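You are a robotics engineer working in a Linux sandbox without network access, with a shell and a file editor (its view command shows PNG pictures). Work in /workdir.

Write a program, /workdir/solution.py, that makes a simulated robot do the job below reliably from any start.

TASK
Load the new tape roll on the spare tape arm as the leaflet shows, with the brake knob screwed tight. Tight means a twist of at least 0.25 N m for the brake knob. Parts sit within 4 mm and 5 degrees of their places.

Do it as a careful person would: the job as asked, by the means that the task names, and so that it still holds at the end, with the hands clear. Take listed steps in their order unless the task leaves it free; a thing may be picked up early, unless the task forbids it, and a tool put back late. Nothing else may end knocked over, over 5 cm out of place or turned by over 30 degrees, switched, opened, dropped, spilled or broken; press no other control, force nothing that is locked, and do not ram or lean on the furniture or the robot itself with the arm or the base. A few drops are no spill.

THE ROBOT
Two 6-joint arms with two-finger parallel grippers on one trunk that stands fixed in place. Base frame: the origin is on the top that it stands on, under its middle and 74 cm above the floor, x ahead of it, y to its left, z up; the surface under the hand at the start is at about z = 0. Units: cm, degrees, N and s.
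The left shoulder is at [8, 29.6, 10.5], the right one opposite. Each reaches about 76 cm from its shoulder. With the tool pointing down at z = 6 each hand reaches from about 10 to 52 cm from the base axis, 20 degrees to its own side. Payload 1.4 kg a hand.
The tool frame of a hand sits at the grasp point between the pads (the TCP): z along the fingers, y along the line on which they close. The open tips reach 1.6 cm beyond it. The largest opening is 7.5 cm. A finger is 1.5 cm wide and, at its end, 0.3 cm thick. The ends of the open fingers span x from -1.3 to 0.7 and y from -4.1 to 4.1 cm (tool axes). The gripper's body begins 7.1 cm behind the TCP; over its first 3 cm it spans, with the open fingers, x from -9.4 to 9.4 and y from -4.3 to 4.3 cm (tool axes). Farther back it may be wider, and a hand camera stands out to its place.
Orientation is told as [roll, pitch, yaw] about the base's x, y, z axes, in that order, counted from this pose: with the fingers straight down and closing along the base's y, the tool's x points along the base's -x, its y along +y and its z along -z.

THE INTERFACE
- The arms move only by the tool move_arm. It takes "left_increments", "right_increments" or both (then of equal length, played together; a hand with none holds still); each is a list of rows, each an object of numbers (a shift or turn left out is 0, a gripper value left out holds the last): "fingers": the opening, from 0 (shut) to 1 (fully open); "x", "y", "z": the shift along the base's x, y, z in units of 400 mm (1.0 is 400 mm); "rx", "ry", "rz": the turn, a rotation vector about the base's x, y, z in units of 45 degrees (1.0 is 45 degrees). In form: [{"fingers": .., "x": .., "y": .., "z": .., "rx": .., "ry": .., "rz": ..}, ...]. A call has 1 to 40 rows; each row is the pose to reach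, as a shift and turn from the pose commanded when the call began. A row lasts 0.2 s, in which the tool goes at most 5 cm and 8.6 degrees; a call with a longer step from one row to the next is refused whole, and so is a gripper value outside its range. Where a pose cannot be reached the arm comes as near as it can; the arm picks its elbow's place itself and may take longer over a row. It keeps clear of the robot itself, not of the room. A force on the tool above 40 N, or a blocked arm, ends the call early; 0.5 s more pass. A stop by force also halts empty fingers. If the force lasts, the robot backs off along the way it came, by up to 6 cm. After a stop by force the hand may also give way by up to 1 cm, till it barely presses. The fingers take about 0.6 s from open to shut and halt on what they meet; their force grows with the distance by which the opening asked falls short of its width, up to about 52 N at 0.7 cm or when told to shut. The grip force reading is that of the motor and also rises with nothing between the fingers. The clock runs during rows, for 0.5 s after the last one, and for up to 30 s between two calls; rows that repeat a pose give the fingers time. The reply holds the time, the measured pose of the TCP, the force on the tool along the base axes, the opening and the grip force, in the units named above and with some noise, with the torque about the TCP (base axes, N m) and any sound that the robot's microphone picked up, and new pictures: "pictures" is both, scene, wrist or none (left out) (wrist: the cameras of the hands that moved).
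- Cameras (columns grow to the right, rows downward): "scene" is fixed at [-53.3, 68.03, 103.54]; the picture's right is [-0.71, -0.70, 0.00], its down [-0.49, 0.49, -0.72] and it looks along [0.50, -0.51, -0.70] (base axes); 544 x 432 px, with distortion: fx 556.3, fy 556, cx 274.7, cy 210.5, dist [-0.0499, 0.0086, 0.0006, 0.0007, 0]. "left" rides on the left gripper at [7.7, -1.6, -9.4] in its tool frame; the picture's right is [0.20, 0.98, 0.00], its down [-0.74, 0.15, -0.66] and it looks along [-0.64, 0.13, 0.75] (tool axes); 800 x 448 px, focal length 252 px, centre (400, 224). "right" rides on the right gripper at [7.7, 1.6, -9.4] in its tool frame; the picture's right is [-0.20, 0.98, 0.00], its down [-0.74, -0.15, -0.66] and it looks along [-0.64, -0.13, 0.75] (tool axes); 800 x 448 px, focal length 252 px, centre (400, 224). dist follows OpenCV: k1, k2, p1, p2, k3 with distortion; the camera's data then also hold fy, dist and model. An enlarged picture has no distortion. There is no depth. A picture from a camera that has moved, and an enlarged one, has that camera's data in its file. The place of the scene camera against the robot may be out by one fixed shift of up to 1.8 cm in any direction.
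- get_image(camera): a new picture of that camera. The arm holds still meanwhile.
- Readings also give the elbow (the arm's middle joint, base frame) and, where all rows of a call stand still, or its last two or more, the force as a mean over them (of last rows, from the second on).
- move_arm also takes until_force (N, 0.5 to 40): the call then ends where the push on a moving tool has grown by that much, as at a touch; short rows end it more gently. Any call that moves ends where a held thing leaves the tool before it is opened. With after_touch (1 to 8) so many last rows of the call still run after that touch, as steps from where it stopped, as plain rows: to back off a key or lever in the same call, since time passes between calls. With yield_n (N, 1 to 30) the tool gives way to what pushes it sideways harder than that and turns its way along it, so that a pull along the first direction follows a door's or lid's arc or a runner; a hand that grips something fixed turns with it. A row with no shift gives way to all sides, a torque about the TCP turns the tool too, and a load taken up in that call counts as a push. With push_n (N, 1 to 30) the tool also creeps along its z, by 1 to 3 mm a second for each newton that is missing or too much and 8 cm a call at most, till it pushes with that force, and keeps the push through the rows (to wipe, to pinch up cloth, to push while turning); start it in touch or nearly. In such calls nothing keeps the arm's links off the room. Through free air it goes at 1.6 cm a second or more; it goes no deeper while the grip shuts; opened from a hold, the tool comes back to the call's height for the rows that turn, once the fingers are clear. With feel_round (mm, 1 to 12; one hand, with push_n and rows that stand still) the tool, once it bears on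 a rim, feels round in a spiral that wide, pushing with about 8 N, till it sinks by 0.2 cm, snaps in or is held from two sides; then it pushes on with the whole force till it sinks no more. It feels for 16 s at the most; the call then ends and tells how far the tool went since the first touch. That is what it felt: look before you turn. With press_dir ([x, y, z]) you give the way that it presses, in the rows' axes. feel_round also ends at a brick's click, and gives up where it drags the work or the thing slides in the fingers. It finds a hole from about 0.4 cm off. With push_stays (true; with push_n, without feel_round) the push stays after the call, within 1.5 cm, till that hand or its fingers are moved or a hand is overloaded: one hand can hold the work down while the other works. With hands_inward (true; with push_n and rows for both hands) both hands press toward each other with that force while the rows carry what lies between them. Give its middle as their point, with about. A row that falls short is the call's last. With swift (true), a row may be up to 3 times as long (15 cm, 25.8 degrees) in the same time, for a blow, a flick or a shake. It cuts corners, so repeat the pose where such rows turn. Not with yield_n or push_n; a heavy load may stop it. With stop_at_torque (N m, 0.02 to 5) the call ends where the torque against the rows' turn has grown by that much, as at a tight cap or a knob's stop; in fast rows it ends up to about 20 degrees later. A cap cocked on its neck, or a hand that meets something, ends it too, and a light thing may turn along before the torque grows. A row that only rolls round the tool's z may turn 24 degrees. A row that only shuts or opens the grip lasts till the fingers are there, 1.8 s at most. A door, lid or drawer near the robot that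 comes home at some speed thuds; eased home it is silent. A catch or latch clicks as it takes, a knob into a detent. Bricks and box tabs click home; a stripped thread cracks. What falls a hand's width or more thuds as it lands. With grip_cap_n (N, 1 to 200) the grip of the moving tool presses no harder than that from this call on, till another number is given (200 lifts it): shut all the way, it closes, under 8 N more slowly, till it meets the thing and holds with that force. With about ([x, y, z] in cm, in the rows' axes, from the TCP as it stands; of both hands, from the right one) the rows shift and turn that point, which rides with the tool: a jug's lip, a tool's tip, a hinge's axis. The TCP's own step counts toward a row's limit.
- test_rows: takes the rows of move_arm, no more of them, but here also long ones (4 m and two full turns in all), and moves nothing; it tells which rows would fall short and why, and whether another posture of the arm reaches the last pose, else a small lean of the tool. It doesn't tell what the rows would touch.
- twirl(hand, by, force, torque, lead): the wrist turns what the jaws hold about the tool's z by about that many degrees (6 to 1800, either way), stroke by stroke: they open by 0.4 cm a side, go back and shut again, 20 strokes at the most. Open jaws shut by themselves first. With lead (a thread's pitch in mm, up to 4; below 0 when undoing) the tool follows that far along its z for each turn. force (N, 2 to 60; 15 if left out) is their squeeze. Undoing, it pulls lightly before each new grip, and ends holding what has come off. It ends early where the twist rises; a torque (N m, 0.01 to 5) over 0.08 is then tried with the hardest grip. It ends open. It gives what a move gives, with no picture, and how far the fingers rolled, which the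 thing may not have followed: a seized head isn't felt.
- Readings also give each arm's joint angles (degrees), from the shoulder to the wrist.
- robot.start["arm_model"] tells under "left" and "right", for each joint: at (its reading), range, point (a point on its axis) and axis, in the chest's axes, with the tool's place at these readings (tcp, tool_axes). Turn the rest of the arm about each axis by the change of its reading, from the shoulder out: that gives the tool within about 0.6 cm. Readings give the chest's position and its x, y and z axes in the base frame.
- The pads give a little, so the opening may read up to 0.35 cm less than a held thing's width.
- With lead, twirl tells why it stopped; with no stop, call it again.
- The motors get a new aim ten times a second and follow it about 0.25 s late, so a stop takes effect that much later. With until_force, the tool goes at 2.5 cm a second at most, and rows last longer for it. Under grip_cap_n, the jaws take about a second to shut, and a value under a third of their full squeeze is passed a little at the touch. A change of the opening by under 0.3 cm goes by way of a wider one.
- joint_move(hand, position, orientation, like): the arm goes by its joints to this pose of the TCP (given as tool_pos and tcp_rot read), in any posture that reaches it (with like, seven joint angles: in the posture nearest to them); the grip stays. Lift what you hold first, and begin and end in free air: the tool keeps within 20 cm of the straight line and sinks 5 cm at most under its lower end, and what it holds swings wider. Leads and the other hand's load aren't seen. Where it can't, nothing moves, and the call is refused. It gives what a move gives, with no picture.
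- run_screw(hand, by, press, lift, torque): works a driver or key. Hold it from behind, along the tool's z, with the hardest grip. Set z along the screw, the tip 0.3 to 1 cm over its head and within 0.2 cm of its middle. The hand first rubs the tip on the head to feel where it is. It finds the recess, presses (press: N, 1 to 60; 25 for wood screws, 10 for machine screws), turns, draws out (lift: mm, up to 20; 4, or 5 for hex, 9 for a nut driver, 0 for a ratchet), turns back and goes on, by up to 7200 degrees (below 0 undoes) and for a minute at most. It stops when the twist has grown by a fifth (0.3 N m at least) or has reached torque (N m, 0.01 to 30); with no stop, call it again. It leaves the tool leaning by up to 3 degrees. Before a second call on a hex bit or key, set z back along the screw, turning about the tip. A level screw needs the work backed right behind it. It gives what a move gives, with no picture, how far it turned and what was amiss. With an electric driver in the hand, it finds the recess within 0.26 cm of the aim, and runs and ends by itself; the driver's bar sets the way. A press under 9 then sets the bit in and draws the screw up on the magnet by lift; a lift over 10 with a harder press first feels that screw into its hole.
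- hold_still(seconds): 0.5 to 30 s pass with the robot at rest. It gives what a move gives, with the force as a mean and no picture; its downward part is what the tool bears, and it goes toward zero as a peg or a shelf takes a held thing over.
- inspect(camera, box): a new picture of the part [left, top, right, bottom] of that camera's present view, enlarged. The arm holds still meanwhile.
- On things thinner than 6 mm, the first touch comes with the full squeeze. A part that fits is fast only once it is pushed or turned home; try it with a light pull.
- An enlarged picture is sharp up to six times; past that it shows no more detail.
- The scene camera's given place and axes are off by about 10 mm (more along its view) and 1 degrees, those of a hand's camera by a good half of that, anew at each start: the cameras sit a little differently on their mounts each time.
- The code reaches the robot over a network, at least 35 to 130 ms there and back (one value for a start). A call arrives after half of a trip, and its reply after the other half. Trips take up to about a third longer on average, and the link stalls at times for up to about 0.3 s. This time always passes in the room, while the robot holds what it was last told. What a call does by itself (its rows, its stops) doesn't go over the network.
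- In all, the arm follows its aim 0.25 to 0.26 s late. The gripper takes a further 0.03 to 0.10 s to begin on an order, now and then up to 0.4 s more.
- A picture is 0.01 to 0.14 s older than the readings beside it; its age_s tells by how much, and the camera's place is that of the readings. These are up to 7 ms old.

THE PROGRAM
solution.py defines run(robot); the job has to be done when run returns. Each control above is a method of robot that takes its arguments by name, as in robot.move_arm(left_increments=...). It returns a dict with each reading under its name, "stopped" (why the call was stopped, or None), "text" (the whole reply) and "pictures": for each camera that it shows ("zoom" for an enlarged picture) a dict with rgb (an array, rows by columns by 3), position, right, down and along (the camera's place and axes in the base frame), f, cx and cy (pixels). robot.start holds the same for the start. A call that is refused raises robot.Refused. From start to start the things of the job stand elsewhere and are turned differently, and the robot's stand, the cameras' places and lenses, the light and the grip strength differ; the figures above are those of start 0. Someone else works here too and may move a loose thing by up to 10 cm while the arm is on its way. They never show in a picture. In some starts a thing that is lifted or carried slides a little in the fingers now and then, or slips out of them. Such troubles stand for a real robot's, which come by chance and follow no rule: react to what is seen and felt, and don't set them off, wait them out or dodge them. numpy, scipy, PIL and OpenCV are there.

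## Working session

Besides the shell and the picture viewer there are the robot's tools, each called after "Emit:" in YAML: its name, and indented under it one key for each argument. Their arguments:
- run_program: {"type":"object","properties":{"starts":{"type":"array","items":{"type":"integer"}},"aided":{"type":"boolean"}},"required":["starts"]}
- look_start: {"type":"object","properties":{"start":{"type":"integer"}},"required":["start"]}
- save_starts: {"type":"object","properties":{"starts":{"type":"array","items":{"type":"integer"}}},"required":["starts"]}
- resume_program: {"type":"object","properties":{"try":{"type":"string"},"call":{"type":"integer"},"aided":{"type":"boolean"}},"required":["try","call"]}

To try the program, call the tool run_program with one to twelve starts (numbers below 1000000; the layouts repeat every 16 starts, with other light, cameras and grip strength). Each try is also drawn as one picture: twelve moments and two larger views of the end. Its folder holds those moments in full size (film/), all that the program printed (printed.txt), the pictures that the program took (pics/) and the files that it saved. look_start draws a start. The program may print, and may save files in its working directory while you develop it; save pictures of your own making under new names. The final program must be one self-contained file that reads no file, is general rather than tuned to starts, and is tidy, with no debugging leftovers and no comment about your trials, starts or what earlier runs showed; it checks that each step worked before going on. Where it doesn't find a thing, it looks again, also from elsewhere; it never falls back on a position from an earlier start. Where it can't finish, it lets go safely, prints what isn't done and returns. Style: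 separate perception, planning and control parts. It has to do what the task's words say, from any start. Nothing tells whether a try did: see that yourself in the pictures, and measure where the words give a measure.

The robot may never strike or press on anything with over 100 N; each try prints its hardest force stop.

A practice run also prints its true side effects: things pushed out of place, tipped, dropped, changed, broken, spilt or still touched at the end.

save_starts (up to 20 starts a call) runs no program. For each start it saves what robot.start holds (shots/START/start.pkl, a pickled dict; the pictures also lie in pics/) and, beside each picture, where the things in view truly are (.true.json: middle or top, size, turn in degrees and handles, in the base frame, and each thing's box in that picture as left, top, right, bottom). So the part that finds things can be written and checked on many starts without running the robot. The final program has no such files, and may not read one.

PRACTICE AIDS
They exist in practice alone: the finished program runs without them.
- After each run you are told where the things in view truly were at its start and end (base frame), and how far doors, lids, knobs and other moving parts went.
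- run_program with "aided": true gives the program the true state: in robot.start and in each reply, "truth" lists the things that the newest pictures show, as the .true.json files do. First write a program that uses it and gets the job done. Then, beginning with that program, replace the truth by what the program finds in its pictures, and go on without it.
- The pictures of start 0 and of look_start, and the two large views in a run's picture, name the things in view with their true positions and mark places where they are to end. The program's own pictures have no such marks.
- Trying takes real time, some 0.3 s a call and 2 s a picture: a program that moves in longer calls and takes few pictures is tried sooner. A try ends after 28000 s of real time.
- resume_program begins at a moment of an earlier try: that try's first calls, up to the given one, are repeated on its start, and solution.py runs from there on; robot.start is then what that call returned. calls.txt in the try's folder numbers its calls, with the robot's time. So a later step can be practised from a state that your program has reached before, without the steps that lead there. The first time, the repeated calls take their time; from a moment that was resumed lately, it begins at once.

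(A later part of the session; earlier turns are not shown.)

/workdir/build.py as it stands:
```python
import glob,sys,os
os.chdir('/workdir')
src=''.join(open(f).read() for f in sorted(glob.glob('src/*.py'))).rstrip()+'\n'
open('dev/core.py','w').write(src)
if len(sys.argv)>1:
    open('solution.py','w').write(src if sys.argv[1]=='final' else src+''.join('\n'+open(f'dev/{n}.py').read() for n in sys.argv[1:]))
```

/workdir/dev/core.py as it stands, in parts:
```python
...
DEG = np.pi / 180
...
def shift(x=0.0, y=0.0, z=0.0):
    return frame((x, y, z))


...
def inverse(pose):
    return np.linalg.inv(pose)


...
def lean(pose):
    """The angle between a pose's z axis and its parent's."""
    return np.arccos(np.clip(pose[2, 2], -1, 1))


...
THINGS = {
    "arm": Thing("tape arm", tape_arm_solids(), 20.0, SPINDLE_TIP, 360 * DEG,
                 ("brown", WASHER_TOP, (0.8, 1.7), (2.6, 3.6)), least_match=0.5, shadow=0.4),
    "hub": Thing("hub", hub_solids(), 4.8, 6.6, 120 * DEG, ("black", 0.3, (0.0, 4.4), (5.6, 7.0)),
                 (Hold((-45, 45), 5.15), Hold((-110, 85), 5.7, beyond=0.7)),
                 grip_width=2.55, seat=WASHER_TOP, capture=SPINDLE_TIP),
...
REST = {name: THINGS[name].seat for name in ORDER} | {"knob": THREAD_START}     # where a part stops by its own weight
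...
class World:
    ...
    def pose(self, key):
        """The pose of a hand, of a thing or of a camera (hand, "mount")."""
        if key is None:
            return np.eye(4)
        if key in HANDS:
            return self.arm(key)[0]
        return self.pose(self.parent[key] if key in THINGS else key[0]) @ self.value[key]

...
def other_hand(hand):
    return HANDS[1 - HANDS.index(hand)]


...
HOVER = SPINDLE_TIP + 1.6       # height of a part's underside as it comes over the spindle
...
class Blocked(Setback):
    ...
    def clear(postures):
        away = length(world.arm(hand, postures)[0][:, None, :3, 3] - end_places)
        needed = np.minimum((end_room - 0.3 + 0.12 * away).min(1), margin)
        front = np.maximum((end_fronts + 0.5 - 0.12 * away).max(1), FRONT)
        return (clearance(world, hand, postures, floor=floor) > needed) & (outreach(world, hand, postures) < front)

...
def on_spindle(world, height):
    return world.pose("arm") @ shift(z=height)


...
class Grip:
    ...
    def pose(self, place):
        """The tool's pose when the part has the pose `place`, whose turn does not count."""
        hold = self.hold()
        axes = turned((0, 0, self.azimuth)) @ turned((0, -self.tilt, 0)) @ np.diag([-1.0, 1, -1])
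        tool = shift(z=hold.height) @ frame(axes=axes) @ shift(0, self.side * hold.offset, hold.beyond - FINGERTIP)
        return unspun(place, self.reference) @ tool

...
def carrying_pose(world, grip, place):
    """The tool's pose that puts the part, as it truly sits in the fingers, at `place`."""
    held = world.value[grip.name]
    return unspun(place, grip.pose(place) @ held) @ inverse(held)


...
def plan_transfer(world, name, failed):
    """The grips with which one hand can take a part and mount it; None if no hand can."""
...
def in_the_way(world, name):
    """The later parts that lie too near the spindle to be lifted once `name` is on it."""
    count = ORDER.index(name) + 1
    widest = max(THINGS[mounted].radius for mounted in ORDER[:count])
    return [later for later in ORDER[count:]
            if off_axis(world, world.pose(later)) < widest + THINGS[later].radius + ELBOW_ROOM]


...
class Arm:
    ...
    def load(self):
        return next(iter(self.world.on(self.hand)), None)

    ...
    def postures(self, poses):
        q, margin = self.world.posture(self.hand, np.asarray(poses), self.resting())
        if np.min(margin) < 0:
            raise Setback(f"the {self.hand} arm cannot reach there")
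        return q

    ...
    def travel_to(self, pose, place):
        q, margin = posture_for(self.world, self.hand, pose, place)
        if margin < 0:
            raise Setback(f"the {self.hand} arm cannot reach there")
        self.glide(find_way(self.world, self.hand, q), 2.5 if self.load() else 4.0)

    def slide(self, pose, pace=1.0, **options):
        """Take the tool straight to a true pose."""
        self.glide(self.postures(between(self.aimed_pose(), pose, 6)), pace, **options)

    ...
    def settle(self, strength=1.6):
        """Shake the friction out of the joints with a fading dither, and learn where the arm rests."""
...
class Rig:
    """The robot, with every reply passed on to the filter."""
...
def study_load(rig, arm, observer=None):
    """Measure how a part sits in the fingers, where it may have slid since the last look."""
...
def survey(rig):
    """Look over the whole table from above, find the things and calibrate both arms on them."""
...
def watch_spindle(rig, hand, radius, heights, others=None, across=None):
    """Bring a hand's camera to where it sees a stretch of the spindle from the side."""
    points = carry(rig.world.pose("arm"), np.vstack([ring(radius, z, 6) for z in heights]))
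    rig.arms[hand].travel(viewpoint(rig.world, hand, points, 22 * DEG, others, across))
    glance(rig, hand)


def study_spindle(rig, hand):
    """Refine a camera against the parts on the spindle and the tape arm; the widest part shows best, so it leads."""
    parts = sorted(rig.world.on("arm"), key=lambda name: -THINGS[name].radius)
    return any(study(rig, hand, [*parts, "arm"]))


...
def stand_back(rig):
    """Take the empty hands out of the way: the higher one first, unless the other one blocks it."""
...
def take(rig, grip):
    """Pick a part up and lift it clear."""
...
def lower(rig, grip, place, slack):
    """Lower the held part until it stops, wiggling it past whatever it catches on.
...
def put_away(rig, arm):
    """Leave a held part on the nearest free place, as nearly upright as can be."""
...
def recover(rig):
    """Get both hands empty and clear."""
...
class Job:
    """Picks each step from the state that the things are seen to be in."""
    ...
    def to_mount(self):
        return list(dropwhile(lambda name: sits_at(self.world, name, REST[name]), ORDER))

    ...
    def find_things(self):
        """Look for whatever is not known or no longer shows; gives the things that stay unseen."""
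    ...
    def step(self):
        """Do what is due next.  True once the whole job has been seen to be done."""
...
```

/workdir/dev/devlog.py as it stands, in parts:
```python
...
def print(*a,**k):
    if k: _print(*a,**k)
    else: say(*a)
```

```bash
cd /workdir; cat > dev/wig.py <<'E'
def variant(off,tilt,inphase=True,turns=2):
    def w(size):
        k=size/0.35;USED.append(k)
        a=np.linspace(0,2*turns*np.pi,28)[1:,None]
        rock=tilt*DEG*(np.c_[-np.sin(a),np.cos(a),0*a] if inphase else np.c_[np.cos(a/2),np.sin(a/2),0*a])
        return k*np.sin(a/2/turns)*np.c_[off*np.cos(a),off*np.sin(a),0*a,rock]
    return w
USED=[]
def run(robot):
    global wiggle
    import json
    NAME,V=json.load(open('/workdir/tmp/wig.json'))
    rig=Rig(robot);survey(rig);job=Job(rig);w=rig.world;rng=np.random.default_rng(int(abs(robot.start['left_tool_pos'][0]*1e4)))
    while job.to_mount()[0]!=NAME or not plan_transfer(w,NAME,[]) or in_the_way(w,NAME):
        try: job.step();stand_back(rig)
        except Setback as e: print(e);recover(rig)
    while True:
        try: a,grip=plan_transfer(w,NAME,[]);take(rig,a);break
        except Setback as e: print(e);recover(rig);job.find_things()
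    arm,obs,thing,rest=rig.arms[grip.hand],other_hand(grip.hand),THINGS[NAME],REST[NAME]
    arm.travel_to(carrying_pose(w,grip,on_spindle(w,HOVER)),w.pose('arm'));arm.settle()
    way=arm.postures([carrying_pose(w,grip,on_spindle(w,z)) for z in (HOVER,rest)])
    watch_spindle(rig,obs,min(thing.radius,5),(thing.seat,HOVER+.7*thing.height),way,(w.pose('arm')-w.pose((grip.hand,'mount')))[:3,3])
    study_load(rig,arm,obs);res={}
    for i in range(6):
        ang=rng.uniform(0,6.3);e=(0.2,0.3)[i%2]*(2 if NAME!='disc' else 1);d=shift(e*np.cos(ang),e*np.sin(ang))
        for k,v in V.items():
            wiggle=variant(*v);USED.clear()
            arm.slide(carrying_pose(w,grip,d@on_spindle(w,thing.capture+.6)));arm.settle(1.2);study_spindle(rig,obs);study_load(rig,arm,obs)
            held=w.value[NAME]
            ok=lower(rig,grip,d@on_spindle(w,rest),min(.35*(thing.capture-rest),.9))
            arm.slide(carrying_pose(w,grip,on_spindle(w,thing.capture+1.2)),.5);arm.settle();study_load(rig,arm,obs)
            res.setdefault(k,[]).append(f"{len(USED) if ok else 'X'}({lean(inverse(held)@w.value[NAME])/DEG:.0f})")
    for k,v in res.items(): print(k,*v)
    put_away(rig,arm);stand_back(rig)
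E
echo '["disc",{"old":[0.35,1.4,false],"B":[0.3,4],"C":[0.15,6],"D":[-0.25,4]}]' > tmp/wig.json; python build.py devlog wig
```

```text
(no output)
```

Emit:
run_program:
  starts: [112,105,115]
  aided: true

```text
start 112: the program ran to its end; ended at 943 s after 552 calls; force stops 0; side effects: none; picture: runs/029_start112/film.png
truly, at the start (base frame, cm): ribbed roll hub middle [21.0, -14.2, 3.3], turned 172.0 degrees; new sealer tape roll middle [22.4, 35.8, 2.4], turned 163.0 degrees; keeper disc middle [23.9, -43.0, 1.0], turned 48.0 degrees; brake knob middle [28.4, 10.7, 1.2], turned 16.0 degrees; leaflet middle [49.2, 14.8, 13.3], turned -87.0 degrees
truly, at the end (base frame, cm): ribbed roll hub middle [21.0, 0.0, 6.4], turned -88.0 degrees; new sealer tape roll middle [21.1, -0.1, 5.9], turned 47.0 degrees; keeper disc middle [29.7, -18.1, 1.0], turned 126.0 degrees; brake knob middle [28.4, 10.7, 1.2], turned 16.0 degrees; leaflet middle [49.2, 14.8, 13.3], turned -87.0 degrees
[26] something has been moved
[536] old 0(0) 0(1) 0(0) X(0) 0(0) X(0)
[536] B 1(1) 0(1) X(0) X(0) 0(1) X(0)
[536] C 1(1) 0(1) 0(1) X(0) X(0) X(1)
[536] D 0(0) 0(0) 0(1) X(0) 0(0) X(0)

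start 105: the program ran to its end; ended at 905 s after 545 calls; force stops 0; side effects: none; picture: runs/029_start105/film.png
truly, at the start (base frame, cm): ribbed roll hub middle [19.5, -21.8, 3.3], turned 108.0 degrees; new sealer tape roll middle [34.9, 39.5, 2.4], turned -119.0 degrees; keeper disc middle [37.2, -45.1, 1.0], turned -164.0 degrees; brake knob middle [16.7, 6.3, 1.2], turned -134.0 degrees; leaflet middle [59.7, 30.1, 13.3], turned -91.0 degrees
truly, at the end (base frame, cm): ribbed roll hub middle [31.0, 0.0, 6.4], turned 126.0 degrees; new sealer tape roll middle [31.1, 0.1, 5.9], turned 131.0 degrees; keeper disc middle [21.3, -17.5, 1.0], turned -155.0 degrees; brake knob middle [16.7, 6.3, 1.2], turned -134.0 degrees; leaflet middle [59.7, 30.1, 13.3], turned -91.0 degrees
[530] old X(0) X(0) 0(0) 2(1) 0(0) 0(1)
[530] B X(0) X(0) 1(1) X(0) 0(0) 0(0)
[530] C X(0) X(0) 1(1) 1(2) 0(1) 0(1)
[530] D X(0) X(0) 1(0) 2(0) 0(1) 0(1)

start 115: the program crashed; ended at 367 s after 173 calls; force stops 0; side effects: ta keeper is still touched; picture: runs/029_start115/film.png
truly, at the start (base frame, cm): ribbed roll hub middle [46.9, -30.4, 3.3], turned 31.0 degrees; new sealer tape roll middle [38.4, 24.5, 2.4], turned -43.0 degrees; keeper disc middle [12.4, 9.7, 1.0], turned 121.0 degrees; brake knob middle [20.4, -14.9, 1.2], turned -130.0 degrees; leaflet middle [63.4, 38.9, 13.3], turned -90.0 degrees
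truly, at the end (base frame, cm): ribbed roll hub middle [31.0, 10.0, 6.4], turned 90.0 degrees; new sealer tape roll middle [31.1, 9.9, 5.9], turned -100.0 degrees; keeper disc middle [31.1, 10.3, 10.8], turned 97.0 degrees; brake knob middle [20.4, -14.9, 1.2], turned -130.0 degrees; leaflet middle [63.4, 38.9, 13.3], turned -90.0 degrees
Traceback (most recent call last):
  File "solution.py", line 2439, in run
    ok=lower(rig,grip,d@on_spindle(w,rest),min(.35*(thing.capture-rest),.9))
  File "solution.py", line 2381, in g
    try: r=f(*a,**k)
           ~^^^^^^^^
  File "solution.py", line 1944, in lower
    arm.play(arm.postures([carrying_pose(world, grip, shift(z=aim) @ place @ nudge(twist))
             ~~~~~~~~~~~~^^^^^^^^^^^^^^^^^^^^^^^^^^^^^^^^^^^^^^^^^^^^^^^^^^^^^^^^^^^^^^^^^
  File "solution.py", line 1577, in postures
    raise Setback(f"the {self.hand} arm cannot reach there")
<run_path>.Setback: the right arm cannot reach there
```

```bash
cd /workdir; python build.py final; diff -rq src tmp/src_025; a=$(grep -n "> mount  <disc" runs/028_start112/detail.txt | head -1 | cut -d: -f1); tail -n +$a runs/028_start112/detail.txt | grep -v "^\[[0-9]* [0-9]*s\]       " | grep -v "> study_load" | head -75 | cut -c1-170
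```

```text
Files src/a_geometry.py and tmp/src_025/a_geometry.py differ
Files src/b_models.py and tmp/src_025/b_models.py differ
Files src/d_planning.py and tmp/src_025/d_planning.py differ
Files src/e_control.py and tmp/src_025/e_control.py differ
Files src/g_handling.py and tmp/src_025/g_handling.py differ
Files src/h_job.py and tmp/src_025/h_job.py differ
[126 252s] > mount  <disc right t20 s1 a63>
[132 269s] < study_load  disc@right [-0.1   0.07 13.93] lean 0.1 | truth [20.8, 0.2, 14.2] 0
[132 269s] > line_up  <disc right t20 s1 a63> 10.299999999999999
[133 272s]     slide z 13.38 lag [-0.03  0.07  0.17] [0.11 0.39 0.18] F [1.2, 0.9, 0.8] M [-0.04, 0.0, 0.0] gap 4.01
[138 275s] < study_load  disc@right [-0.11  0.08 11.63] lean 0.2 | truth [20.8, 0.1, 11.6] 0
[138 275s] < line_up  disc@right [-0.11  0.08 11.63] lean 0.2 | truth [20.8, 0.1, 11.6] 0
[138 275s] > lower  <disc right t20 s1 a63> [20.97  1.02  8.29] l0 0.4899999999999995
[139 278s]     slide z 13.10 lag [-0.01  0.09  0.36] [ 0.43 -0.17 -0.17] F [0.0, 2.2, 1.2] M [-0.02, 0.01, 0.0] gap 4.01
[140 280s]     slide z 12.57 lag [0.01 0.08 0.53] [ 0.43 -0.17 -0.16] F [-0.2, 1.7, 5.3] M [-0.15, 0.09, -0.02] gap 4.01
[141 281s]     slide z 12.54 lag [-0.02  0.1   1.2 ] [ 0.7  -0.3  -0.05] F [1.2, 2.6, 7.9] M [-0.16, 0.08, -0.03] gap 4.01
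[142 281s] < study_load  disc@right [-0.03  0.19 10.71] lean 0.7 | truth [20.9, 0.2, 10.7] 1
[144 289s]     slide z 12.55 lag [-0.03  0.09  1.17] [ 1.41 -1.41  0.1 ] F [-2.0, -3.1, 3.5] M [-0.02, -0.07, -0.02] gap 4.01
[145 289s] < study_load  disc@right [-0.01  0.17 10.74] lean 1.7 | truth [20.9, 0.2, 10.7] 2
[147 297s]     slide z 12.56 lag [0.21 0.46 1.2 ] [ 2.66 -1.5  -0.01] F [-1.4, -2.9, 2.0] M [0.01, -0.04, -0.01] gap 4.01
[148 297s] < study_load  disc@right [ 0.24  0.59 10.75] lean 2.9 | truth [21.1, 0.7, 10.8] 3
[148 297s] < lower  disc@right [ 0.24  0.59 10.75] lean 2.9 | truth [21.1, 0.7, 10.8] 3
[149 299s]     slide z 13.85 lag [0.06 0.09 0.11] [ 0.84 -0.53 -0.  ] F [-1.5, -2.1, -2.8] M [0.04, -0.06, -0.01] gap 4.01
[149 299s] > line_up  <disc right t20 s1 a63> 10.299999999999999
[150 300s]     slide z 13.69 lag [0.02 0.11 0.55] [ 0.66 -0.44 -0.  ] F [0.3, 1.9, 1.6] M [-0.06, 0.03, 0.0] gap 4.01
[155 303s] < study_load  disc@right [-0.05  0.23 11.53] lean 0.5 | truth [20.9, 0.3, 11.5] 1
[156 306s]     slide z 13.33 lag [-0.03  0.15  0.19] [ 0.14 -0.43 -0.04] F [-0.2, 0.6, 0.5] M [-0.02, 0.0, -0.02] gap 4.01
[161 309s] < study_load  disc@right [-0.03  0.13 11.16] lean 0.4 | truth [21.0, 0.2, 11.1] 1
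[161 309s] < line_up  disc@right [-0.03  0.13 11.16] lean 0.4 | truth [21.0, 0.2, 11.1] 1
[161 309s] > lower  <disc right t20 s1 a63> [20.98  1.01  8.29] l0 0.4899999999999995
[162 312s]     slide z 12.61 lag [-0.01 -0.01  0.31] [-0.28  0.14 -0.  ] F [0.6, 4.6, 4.4] M [-0.04, 0.02, -0.03] gap 4.01
[163 314s]     slide z 12.55 lag [-0.07 -0.01  0.96] [ 0.53 -0.25  0.12] F [0.5, 2.0, 7.1] M [-0.13, 0.03, 0.02] gap 4.01
[164 314s] < study_load  disc@right [-0.08  0.04 10.72] lean 0.4 | truth [20.9, 0.1, 10.7] 0
[166 321s]     slide z 12.57 lag [ 0.02 -0.    0.97] [ 1.25 -0.95 -0.39] F [-0.4, -0.1, 4.9] M [-0.11, 0.03, 0.01] gap 4.01
[167 321s] < study_load  disc@right [ 0.03  0.07 10.75] lean 1.4 | truth [21.0, 0.1, 10.7] 2
[169 329s]     slide z 12.61 lag [0.14 0.35 1.01] [ 2.4  -1.17 -0.27] F [-1.0, -2.8, 0.9] M [0.03, -0.06, -0.01] gap 4.01
[170 329s] < study_load  disc@right [ 0.16  0.47 10.8 ] lean 2.5 | truth [21.1, 0.5, 10.8] 3
[170 329s] < lower  disc@right [ 0.16  0.47 10.8 ] lean 2.5 | truth [21.1, 0.5, 10.8] 3
[171 332s]     slide z 13.71 lag [-0.09 -0.09 -0.02] [ 0.39 -0.2  -0.3 ] F [-2.0, -3.2, -3.3] M [0.05, -0.05, 0.01] gap 4.01
[171 332s] > line_up  <disc right t20 s1 a63> 10.299999999999999
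[172 333s]     slide z 13.67 lag [-0.04 -0.06  0.54] [ 0.53 -0.16 -0.25] F [-0.1, 0.6, 1.1] M [-0.06, 0.0, -0.02] gap 4.01
[177 335s] < study_load  disc@right [-0.05 -0.05 11.35] lean 0.4 | truth [20.9, 0.0, 11.3] 1
[178 338s]     slide z 13.17 lag [-0.08 -0.07  0.05] [-0.13 -0.14  0.01] F [0.0, 0.3, -0.4] M [0.0, 0.03, 0.02] gap 4.01
[183 341s] < study_load  disc@right [-0.07 -0.   11.34] lean 0.3 | truth [20.9, 0.0, 11.3] 0
[183 341s] < line_up  disc@right [-0.07 -0.   11.34] lean 0.3 | truth [20.9, 0.0, 11.3] 0
[183 341s] > lower  <disc right t20 s1 a63> [20.98  1.01  8.29] l0 0.4899999999999995
[184 344s]     slide z 12.83 lag [-0.01  0.07  0.36] [ 0.18 -0.18 -0.06] F [1.1, 1.5, 1.4] M [-0.07, 0.02, 0.0] gap 4.01
[185 345s]     slide z 12.55 lag [0.   0.04 0.78] [ 0.28 -0.22 -0.06] F [0.4, 2.8, 6.8] M [-0.16, 0.04, -0.03] gap 4.01
[186 347s]     slide z 12.53 lag [-0.05  0.05  1.46] [ 0.83 -0.48 -0.05] F [1.4, 1.6, 11.1] M [-0.17, 0.07, 0.02] gap 4.01
[187 347s] < study_load  disc@right [-0.04  0.11 10.71] lean 0.8 | truth [21.0, 0.1, 10.7] 1
[189 354s]     slide z 12.52 lag [-0.06 -0.01  1.46] [ 1.58 -1.17 -0.07] F [-2.3, -2.9, 5.6] M [-0.11, -0.03, -0.02] gap 4.01
[190 354s] < study_load  disc@right [-0.03  0.06 10.72] lean 1.7 | truth [21.0, 0.1, 10.7] 2
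[192 362s]     slide z 12.63 lag [0.38 0.56 1.57] [ 3.12 -1.94 -0.25] F [-3.1, -2.6, 4.0] M [-0.07, 0.01, -0.08] gap 4.01
[193 362s] < study_load  disc@right [ 0.44  0.7  10.84] lean 3.5 | truth [21.4, 0.8, 10.8] 4
[193 362s] < lower  disc@right [ 0.44  0.7  10.84] lean 3.5 | truth [21.4, 0.8, 10.8] 4
[194 365s]     slide z 13.57 lag [ 0.15  0.03 -0.15] [ 0.25 -0.46 -0.16] F [-1.4, -1.7, -3.0] M [0.03, -0.04, -0.03] gap 4.01
[194 365s] > line_up  <disc right t20 s1 a63> 10.299999999999999
[195 366s]     slide z 13.51 lag [0.09 0.05 0.38] [ 0.25 -0.46 -0.16] F [-0.1, 0.8, 0.3] M [-0.08, 0.02, 0.02] gap 4.01
[200 369s] < study_load  disc@right [ 0.06  0.11 11.2 ] lean 0.3 | truth [21.1, 0.1, 11.1] 0
[200 369s] < line_up  disc@right [ 0.06  0.11 11.2 ] lean 0.3 | truth [21.1, 0.1, 11.1] 0
[200 369s] > lower  <disc right t20 s1 a63> [20.99  1.    8.29] l0 0.4899999999999995
[201 372s]     slide z 12.55 lag [-0.05  0.02  0.22] [-0.29  0.25  0.02] F [2.3, 2.1, 1.5] M [-0.04, 0.02, 0.04] gap 4.01
[202 373s]     slide z 11.74 lag [-0.04  0.03  0.11] [-0.2   0.2   0.03] F [1.4, 1.9, 1.6] M [-0.02, 0.03, 0.02] gap 4.01
[203 374s]     slide z 11.22 lag [-0.    0.09  0.29] [-0.01  0.11  0.04] F [1.8, 2.1, 3.6] M [0.07, 0.0, 0.05] gap 4.01
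[204 376s]     slide z 11.18 lag [0.01 0.07 0.95] [ 0.26 -0.02 -0.04] F [2.4, 2.7, 7.9] M [-0.14, 0.25, 0.02] gap 4.01
[204 376s] < lower  disc@right [0.   0.11 9.36] lean 0.1 | truth [21.0, 0.1, 9.3] 0
[204 376s] > let_go  <disc right t20 s1 a63> arm
[207 381s] < let_go  disc@arm [-0.02  0.11  9.37] lean 0.1 | truth [21.0, 0.1, 9.3] 0
[207 381s] > measure_seat  disc 
[209 381s] < measure_seat  disc@arm [-0.01  0.09  9.36] lean 0.1 | truth [21.0, 0.1, 9.3] 0
[209 381s] < mount  disc@arm [0.02 0.07 9.34] lean 0.1 | truth [21.0, 0.1, 9.3] 0
[209 381s] < fit  disc@arm [0.02 0.07 9.34] lean 0.1 | truth [21.0, 0.1, 9.3] 0
[211 393s] > fit  knob
[211 393s] > take  <knob left t30 s1 a-116>
[211 393s] > reach_for  <knob left t30 s1 a-116>
[220 414s] < reach_for  knob@None [ 7.34 10.73  1.18] lean 0.0 | truth [28.4, 10.7, 1.2] 0
[222 418s]     slide z 4.57 lag [-0.05  0.13 -0.51] [0.06 0.58 0.12] F [-0.3, 0.7, -1.3] M [-0.05, -0.06, -0.04] gap 4.5
[223 420s]     slide z 8.03 lag [-0.13  0.02 -0.54] [0.26 0.74 0.29] F [-0.9, -1.2, -1.8] M [0.03, -0.05, 0.03] gap 4.5
[225 423s] < study_load  knob@left [ 8.38 12.94  7.24] lean 0.3 | truth [29.6, 12.9, 7.2] 0
[225 423s] < take  knob@left [ 8.38 12.94  7.24] lean 0.3 | truth [29.6, 12.9, 7.2] 0
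[225 423s] > mount  <knob left t30 s1 a-64>
```

```bash
cd /workdir && ls && wc -l src/*.py solution.py && ls tries 2>/dev/null | tail -5
```

```text
build.py
detail.txt
dev
fallen.pkl
mont.py
pics
runs
shots
solution.py
src
start0
states.pkl
tmp
views.pkl
   258 src/a_geometry.py
   144 src/b_models.py
   672 src/c_perception.py
   454 src/d_planning.py
   173 src/e_control.py
   145 src/f_looking.py
   294 src/g_handling.py
   178 src/h_job.py
  2318 solution.py
  4636 total
```

```bash
cd /workdir && cat src/g_handling.py
```

```text
# ======================================================================================
# The job: handling
# ======================================================================================

TIGHT = 0.5         # N m beyond the joints' friction: twice what the task asks
THREAD_TURNS = (THREAD_START - THINGS["knob"].seat) / THREAD_PITCH


def stand_back(rig):
    """Take the empty hands out of the way: the higher one first, unless the other one blocks it."""
    arms = sorted((arm for arm in rig.arms.values() if not arm.load()), key=lambda arm: -arm.pose()[2, 3])
    for arm in arms:
        arm.opening = FULL_GAP
        with suppress(Blocked):
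            arm.travel(WATCH)
    for arm in arms:
        arm.travel(WATCH)


def reach_for(rig, grip):
    """Bring the open fingers round a part, guided by close looks."""
    world, arm, name = rig.world, rig.arms[grip.hand], grip.name
    expected = world.pose(name)

    def look(any_turn):
        if world.parent[name] is None:
            world.loosen(name, 0.3 * (ON_TABLE if world.stands(name) else ANY_WAY))
        if not study(rig, grip.hand, [name], any_turn)[0]:
            world.lose(name)
            raise Setback(f"the {THINGS[name].title} is not where it was")

    arm.opening = grip.opening()
    arm.travel_to(grip.approach(world, expected), expected)
    arm.settle()
    before = {other: world.pose(other)[:3, 3] for other in world.parent}
    glance(rig, grip.hand)
    look(any_turn=True)
    if any(length(world.pose(other)[:3, 3] - place) > 1.5 for other, place in before.items()):
        raise Setback("something has been moved")
    arm.slide(grip.approach(world, world.pose(name)))
    arm.slide(grip.pose(world.pose(name)) @ shift(z=-0.4), until_force=18)
    arm.settle(1.0)
    look(any_turn=False)
    arm.slide(shift(z=-0.2) @ grip.pose(world.pose(name)))


def close_on(rig, grip):
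    arm = rig.arms[grip.hand]
    arm.set_fingers(0)
    if not arm.grips(grip.name):
        rig.world.lose(grip.name)
        raise Setback(f"the fingers missed the {THINGS[grip.name].title}")


def take(rig, grip):
    """Pick a part up and lift it clear."""
    world, arm, name = rig.world, rig.arms[grip.hand], grip.name
    reach_for(rig, grip)
    close_on(rig, grip)
    place = world.pose(name)
    world.hand_over(name, grip.hand, np.r_[[0.25] * 3, 3 * DEG, 3 * DEG, 4 * DEG])
    for pose in grip.way_out(world, place):
        arm.slide(pose)
    arm.settle()
    study_load(rig, arm)


def wiggle(size):
    """Twists that go round twice in a circle that widens and closes again, with a slight rocking."""
    a = np.linspace(0, 4 * np.pi, 28)[1:, None]
    rocking = 4 * DEG * np.c_[np.cos(a / 2), np.sin(a / 2), 0 * a]
    return size * np.sin(a / 4) * np.c_[np.cos(a), np.sin(a), 0 * a, rocking]


def lower(rig, grip, place, slack):
    """Lower the held part until it stops, wiggling it past whatever it catches on.

    True if it stopped within `slack` above `place`.
    """
    world, arm = rig.world, rig.arms[grip.hand]

    def height():
        return (world.pose(grip.name) - place)[2, 3]

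    aim, wiggles = height(), 0
    while True:
        before, aim = height(), aim - 0.7
        arm.slide(carrying_pose(world, grip, shift(z=aim) @ place), 0.4)
        if height() < -1.0:
            return False
        if before - height() > 0.25 or height() - aim < 0.8:
            continue
        if height() > slack:
            study_load(rig, arm)
        if height() < slack or wiggles == 2:
            return height() < slack
        wiggles += 1
        arm.play(arm.postures([carrying_pose(world, grip, shift(z=aim) @ place @ nudge(twist))
                               for twist in wiggle(0.35 * wiggles)]))
        aim = min(aim + 0.7, height())


def let_go(rig, grip, parent):
    """Open the fingers without dragging the part, and draw them out."""
    world, arm, name = rig.world, rig.arms[grip.hand], grip.name
    arm.relax()
    world.hand_over(name, parent, np.r_[0.1, 0.1, 0.1, DEG, DEG, 4 * DEG])
    arm.set_fingers(THINGS[name].grip_width + (0.8 if grip.hold().offset else 2.0))
    arm.withdraw(grip.approach(world, world.pose(name)))


def put_down(rig, grip, spot):
    """Set the held part down on the table at the pose `spot`.  If that leans, it has to be looked for afterwards."""
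    world, arm, name = rig.world, rig.arms[grip.hand], grip.name
    arm.travel_to(carrying_pose(world, grip, shift(z=tallest(world) + 3) @ spot), spot)
    arm.settle()
    glance(rig, grip.hand)
    study_load(rig, arm)
    if clearance(world, grip.hand, arm.postures([carrying_pose(world, grip, spot)]), floor=None)[0] < 0.5:
        raise Setback("the place on the table is no longer free")
    arm.slide(carrying_pose(world, grip, shift(z=1.0) @ spot))
    if not lower(rig, grip, spot, 0.8):
        raise Setback(f"the {THINGS[name].title} did not come down on the table")
    let_go(rig, grip, None)
    if lean(spot) > 10 * DEG:
        world.lose(name)
        return
    x, y, _ = world.pose(name)[:3, 3]
    world.put(name, None, shift(x, y) @ spin(heading(world.pose(name))), 0.4 * ON_TABLE)
    if not study(rig, grip.hand, [name], any_turn=True)[0]:
        world.lose(name)
        raise Setback(f"the {THINGS[name].title} does not stand where it was put")


def line_up(rig, grip, height):
    """Hold the part over the spindle until both cameras agree that it is on the axis."""
    world, arm, observer = rig.world, rig.arms[grip.hand], other_hand(grip.hand)
    for _ in range(4):
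        arm.slide(carrying_pose(world, grip, on_spindle(world, height)))
        arm.settle(1.2)
        sighted = [study_spindle(rig, hand) for hand in (grip.hand, observer)]
        study_load(rig, arm, observer)
        miss = inverse(on_spindle(world, height)) @ world.pose(grip.name)
        if any(sighted) and length(miss[:2, 3]) < THINGS[grip.name].aim and lean(miss) < 1.2 * DEG:
            return


def mount(rig, grip):
    """Lower the held part onto the spindle, let go and see how it sits.  The knob is started on its thread."""
    world, arm, observer = rig.world, rig.arms[grip.hand], other_hand(grip.hand)
    name, thing, rest = grip.name, THINGS[grip.name], REST[grip.name]
    arm.travel_to(carrying_pose(world, grip, on_spindle(world, HOVER)), world.pose("arm"))
    arm.settle()
    last_grip = replace(grip, azimuth=grip.azimuth - START_STEPS * STEP) if name == "knob" else grip
    way = arm.postures([carrying_pose(world, held, on_spindle(world, height))
                        for held, height in product((grip, last_grip), (HOVER, rest))])
    watch_spindle(rig, observer, min(thing.radius, 5), (thing.seat, HOVER + 0.7 * thing.height), way,
                  (world.pose("arm") - world.pose((grip.hand, "mount")))[:3, 3])
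    study_load(rig, arm, observer)
    for _ in range(4):
        line_up(rig, grip, thing.capture + 0.6)
        if lower(rig, grip, on_spindle(world, rest), min(0.35 * (thing.capture - rest), 0.9)):
            break
        arm.slide(carrying_pose(world, grip, on_spindle(world, thing.capture + 1.2)), 0.5)
    else:
        raise Setback(f"the {thing.title} does not go onto the spindle")
    if name == "knob":
        arm.glide(arm.postures([carrying_pose(world, replace(grip, azimuth=azimuth), on_spindle(world, rest - 0.7))
                                for azimuth in np.linspace(grip.azimuth, last_grip.azimuth, 5)]), 2.0)
    let_go(rig, last_grip, "arm")
    measure_seat(rig, name, (observer, grip.hand))
    if not sits_at(world, name, rest):
        raise Setback(f"the {thing.title} does not sit right")
    world.hold_to(name, shift(z=rest), (0.1, 0.1, 0.1 if name == "knob" else 0.05, 0.5 * DEG, 0.5 * DEG))


class Screwing:
    """Turns the knob stroke by stroke, with the hand swinging round the spindle."""

    def __init__(self, rig):
        self.rig, self.world = rig, rig.world
        self.grip, self.reach = plan_strokes(rig.world)
        self.arm = rig.arms[self.grip.hand]
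        self.idle_twists = []

    def pose(self, turn, press=0.0):
        grip = replace(self.grip, azimuth=self.grip.azimuth + turn)
        return grip.pose(on_spindle(self.world, self.world.value["knob"][2, 3] - press))

    def position(self):
        """How far the hand has truly swung from the middle of its arc."""
        return heading(self.arm.pose() @ inverse(self.pose(0)))

    def swing(self, turn, press=0.0, pace=4.0, **options):
        now = heading(self.arm.aimed_pose() @ inverse(self.pose(0)))
        arc = [self.pose(angle, press) for angle in np.linspace(now, turn, 13)[1:]]
        self.arm.glide(self.arm.postures(arc), pace, **options)

    def twist(self):
        """The torque with which the knob resists being turned clockwise, joint friction included."""
        reply, hand = self.rig.reply, self.grip.hand
        lever = (self.arm.pose() - self.world.pose("arm"))[:3, 3] / 100
        return reply[hand + "_wrist_torque"][2] + np.cross(lever, reply[hand + "_wrist_force"])[2]

    def regrip(self, turn):
        self.arm.set_fingers(THINGS["knob"].grip_width + 1.6)
        self.swing(turn)
        close_on(self.rig, self.grip)

    def stroke(self, sense, press):
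        """One stroke, clockwise if `sense` is 1.  True if the knob resisted before its end."""
        self.regrip(sense * self.reach)
        start, resisted = self.position(), False
        try:
            self.swing(-sense * self.reach, press, 2.5, **({"stop_at_torque": 0.3} if sense > 0 else {}))
            self.idle_twists += [self.twist()] * (sense > 0)
        except Stopped:
            resisted = True
        turn = self.position() - start
        self.world.turn("knob", turn)
        self.world.value["knob"] = shift(z=turn / (2 * np.pi) * THREAD_PITCH) @ self.world.value["knob"]
        return resisted

    def measure(self):
        """The knob's height as the camera sees it, with the fingers open in the middle of their arc."""
        self.arm.set_fingers(self.grip.opening())
        self.swing(0.0)
        self.arm.settle(1.0)
        study_spindle(self.rig, self.grip.hand)
        self.world.loosen("knob", (0.02, 0.02, 0.3, 0.5 * DEG, 0.5 * DEG, 0))
        if not study(self.rig, self.grip.hand, ["knob"], any_turn=True)[0]:
            raise Setback("the brake knob does not show between the fingers")
        return self.world.value["knob"][2, 3]

    def run_down(self):
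        """Screw the knob down until it resists.  False if it does not follow the thread."""
        strokes = int(np.ceil(2 * np.pi / self.reach))      # for two turns
        height = self.world.value["knob"][2, 3]
        for _ in range(int(THREAD_TURNS)):
            press = 0.6 if height > THREAD_START - 0.12 else 0.15
            if any(self.stroke(1, press) for _ in range(strokes)):
                return True
            height = self.measure()
        return False

    def pull_tight(self):
        """Go on in small steps until the measured twist is high enough; returns it."""
        friction = max(np.median(self.idle_twists), 0) if self.idle_twists else 0.2
        twists = []
        for _ in range(3):
            self.regrip(self.reach / 2)
            for turn in np.arange(self.reach / 2, -self.reach, -4 * DEG)[1:]:
                self.arm.play(self.arm.postures([self.pose(turn)] * 2))
                twists.append(self.twist() - friction)
                if min(twists[-3:]) > TIGHT and len(twists) >= 3:
                    self.arm.relax()
                    return min(twists[-3:])
            self.arm.relax()
        raise Setback("the brake knob does not get tight")

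    def undo(self):
        """Screw the knob back up until it is loose."""
        turns = max(THREAD_START - self.world.value["knob"][2, 3], 0) / THREAD_PITCH
        for _ in range(int((turns + 1) * np.pi / self.reach)):
            self.stroke(-1, 0.0)

    def begin(self):
        stand_back(self.rig)
        reach_for(self.rig, self.grip)

    def end(self):
        self.arm.set_fingers(self.grip.opening())
        self.swing(0.0)
        self.arm.withdraw(self.grip.approach(self.world, self.world.pose("knob")))
        stand_back(self.rig)


def tighten(rig):
    """Screw the knob down on the disc and tighten it; returns the measured twist, or None if it stops too high."""
    screwing = Screwing(rig)
    screwing.begin()
    seated = screwing.run_down() and screwing.measure() < THINGS["knob"].seat + 0.3
    twist = screwing.pull_tight() if seated else None
    screwing.end()
    return twist


def unscrew(rig):
    screwing = Screwing(rig)
    screwing.begin()
    screwing.undo()
    screwing.end()
```

```bash
cd /workdir && cat src/h_job.py
```

```text
# ======================================================================================
# The job: the order of the steps, and what to do after a setback
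# ======================================================================================

MOST_STEPS = 60
MOST_REPEATS = 6    # of one and the same setback
MOST_MISSES = 3     # views in a row without a part, after which it is searched for


def back_out(arm):
    """Open empty fingers and draw them back from among the things."""
    world = arm.world
    arm.relax()
    arm.set_fingers(min(max(arm.opening, world.gap[arm.hand] + 1.0), FULL_GAP))
    by_spindle = "arm" in world.parent and off_axis(world, arm.pose()) < 10
    rise = (SPINDLE_TIP if by_spindle else tallest(world)) + 4 - arm.pose()[2, 3]
    if rise > 0:
        arm.withdraw(arm.pose() @ shift(z=-1.1 * rise))


def put_away(rig, arm):
    """Leave a held part on the nearest free place, as nearly upright as can be."""
    world, name = rig.world, arm.load()
    rise = HOVER - THINGS[name].span(world.pose(name))[0]
    if rise > 0.5 and off_axis(world, world.pose(name)) < THINGS[name].radius + 1:
        arm.withdraw(shift(z=rise) @ arm.aimed_pose())
    stand_back(rig)
    put_down(rig, *plan_set_down(world, name))


def lay_down(rig, arm):
    """The last resort with a held part: straight down until it touches, and let go there."""
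    name = arm.load()
    depth = THINGS[name].span(rig.world.pose(name))[0] + 1.5
    with suppress(Stopped):
        arm.slide(shift(z=-depth) @ arm.aimed_pose(), 0.5, until_force=8)
    rig.world.lose(name)
    back_out(arm)


def recover(rig):
    """Get both hands empty and clear."""
    for unload in (put_away, put_away, put_away, lay_down, lay_down):
        try:
            for arm in sorted(rig.arms.values(), key=lambda arm: arm.load() is not None):
                if arm.load():
                    unload(rig, arm)
                else:
                    back_out(arm)
            stand_back(rig)
            return
        except Setback as setback:
            print(f"While clearing the hands: {setback}.")


class Job:
    """Picks each step from the state that the things are seen to be in."""

    def __init__(self, rig):
        self.rig, self.world = rig, rig.world
        self.failed = []        # grips that did not work out
        self.twist = None       # with which the knob was pulled tight

    def to_mount(self):
        return list(dropwhile(lambda name: sits_at(self.world, name, REST[name]), ORDER))

    def astray(self):
        """The parts that are neither standing on the table nor on the spindle in their turn, highest first."""
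        to_mount, world = self.to_mount(), self.world
        astray = [name for name in to_mount if name in world.parent
                  and not world.stands(name) and (name != to_mount[0] or world.parent[name] != "arm")]
        return sorted(astray, key=lambda name: -THINGS[name].middle(world.pose(name))[2])

    @contextmanager
    def holding(self, grip):
        """Take a part.  The grip counts as failed unless that, and what is then done with the part, works out."""
        if grip.name == "knob" and self.world.parent["knob"] == "arm":
            self.twist = None
            if self.world.value["knob"][2, 3] < THREAD_START + 0.3:
                unscrew(self.rig)
        self.failed.append(grip)
        take(self.rig, grip)
        yield
        self.failed.pop()

    def rescue(self, name):
        """Take a part from wherever it is and leave it on a free place; failing that, a part that crowds it."""
        for part in (name, *crowding(self.world, name)):
            if grip := plan_rescue(self.world, part, self.failed):
                with self.holding(grip):
                    put_away(self.rig, self.rig.arms[grip.hand])
                return
        raise Setback(f"no hand can take the {THINGS[name].title} where it lies")

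    def set_aside(self, name):
        """Move a standing part to a free place from which one hand can mount it."""
        plan = plan_relay(self.world, name, self.failed)
        if not plan:
            return self.rescue(name)
        at_table, at_spot, spot = plan
        with self.holding(at_table):
            put_down(self.rig, at_spot, spot)

    def fit(self, name):
        """Bring a part onto the spindle, or at least to where one hand can do that."""
        plan = plan_transfer(self.world, name, self.failed)
        if not plan:
            return self.set_aside(name)
        at_start, at_spindle = plan
        with self.holding(at_start):
            mount(self.rig, at_spindle)

    def fasten(self):
        self.twist = tighten(self.rig)
        if self.twist is None:
            print("The brake knob did not follow its thread; setting it on anew.")
            self.fit("knob")

    def find_things(self):
        """Look for whatever is not known or no longer shows; gives the things that stay unseen."""
        if not self.world.parent:
            survey(self.rig)
        for name in THINGS:
            if name not in self.world.parent or (name in self.world.on(None) and self.rig.misses[name] >= MOST_MISSES):
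                search(self.rig, name)
        return [name for name in THINGS if name not in self.world.parent]

    def step(self):
        """Do what is due next.  True once the whole job has been seen to be done."""
        unseen = self.find_things()
        if "arm" not in unseen and (astray := self.astray()):
            self.rescue(astray[0])
        elif unseen:
            raise Setback(f"the {THINGS[unseen[0]].title} is not to be seen")
        elif to_mount := self.to_mount():
            if blocking := in_the_way(self.world, to_mount[0]):
                self.set_aside(blocking[0])
            else:
                self.fit(to_mount[0])
        elif self.twist is None:
            self.fasten()
        else:
            study_stack(self.rig)
            return not self.to_mount()
        return False

    def carry_out(self):
        setbacks = Counter()
        for _ in range(MOST_STEPS):
            try:
                done = self.step()
                stand_back(self.rig)
                if done:
                    return
            except Setback as setback:
                print(f"Setback: {setback}.")
                recover(self.rig)
                setbacks[str(setback)] += 1
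                if setbacks[str(setback)] > MOST_REPEATS:
                    return

    def report(self):
        undone = [f"the {THINGS[name].title} is not in its place" for name in self.to_mount()]
        if self.twist is None:
            undone.append("the brake knob is not tight")
        if undone:
            return f"Not done: {'; '.join(undone)}."
        return f"Done: all four parts are in their places, and the brake knob took {self.twist:.2f} N m."


def run(robot):
    job = Job(Rig(robot))
    try:
        job.carry_out()
    except Exception as error:      # whatever it was, the hands must still be emptied safely
        print(f"Giving up after {error!r}.")
        recover(job.rig)
    print(job.report())
```

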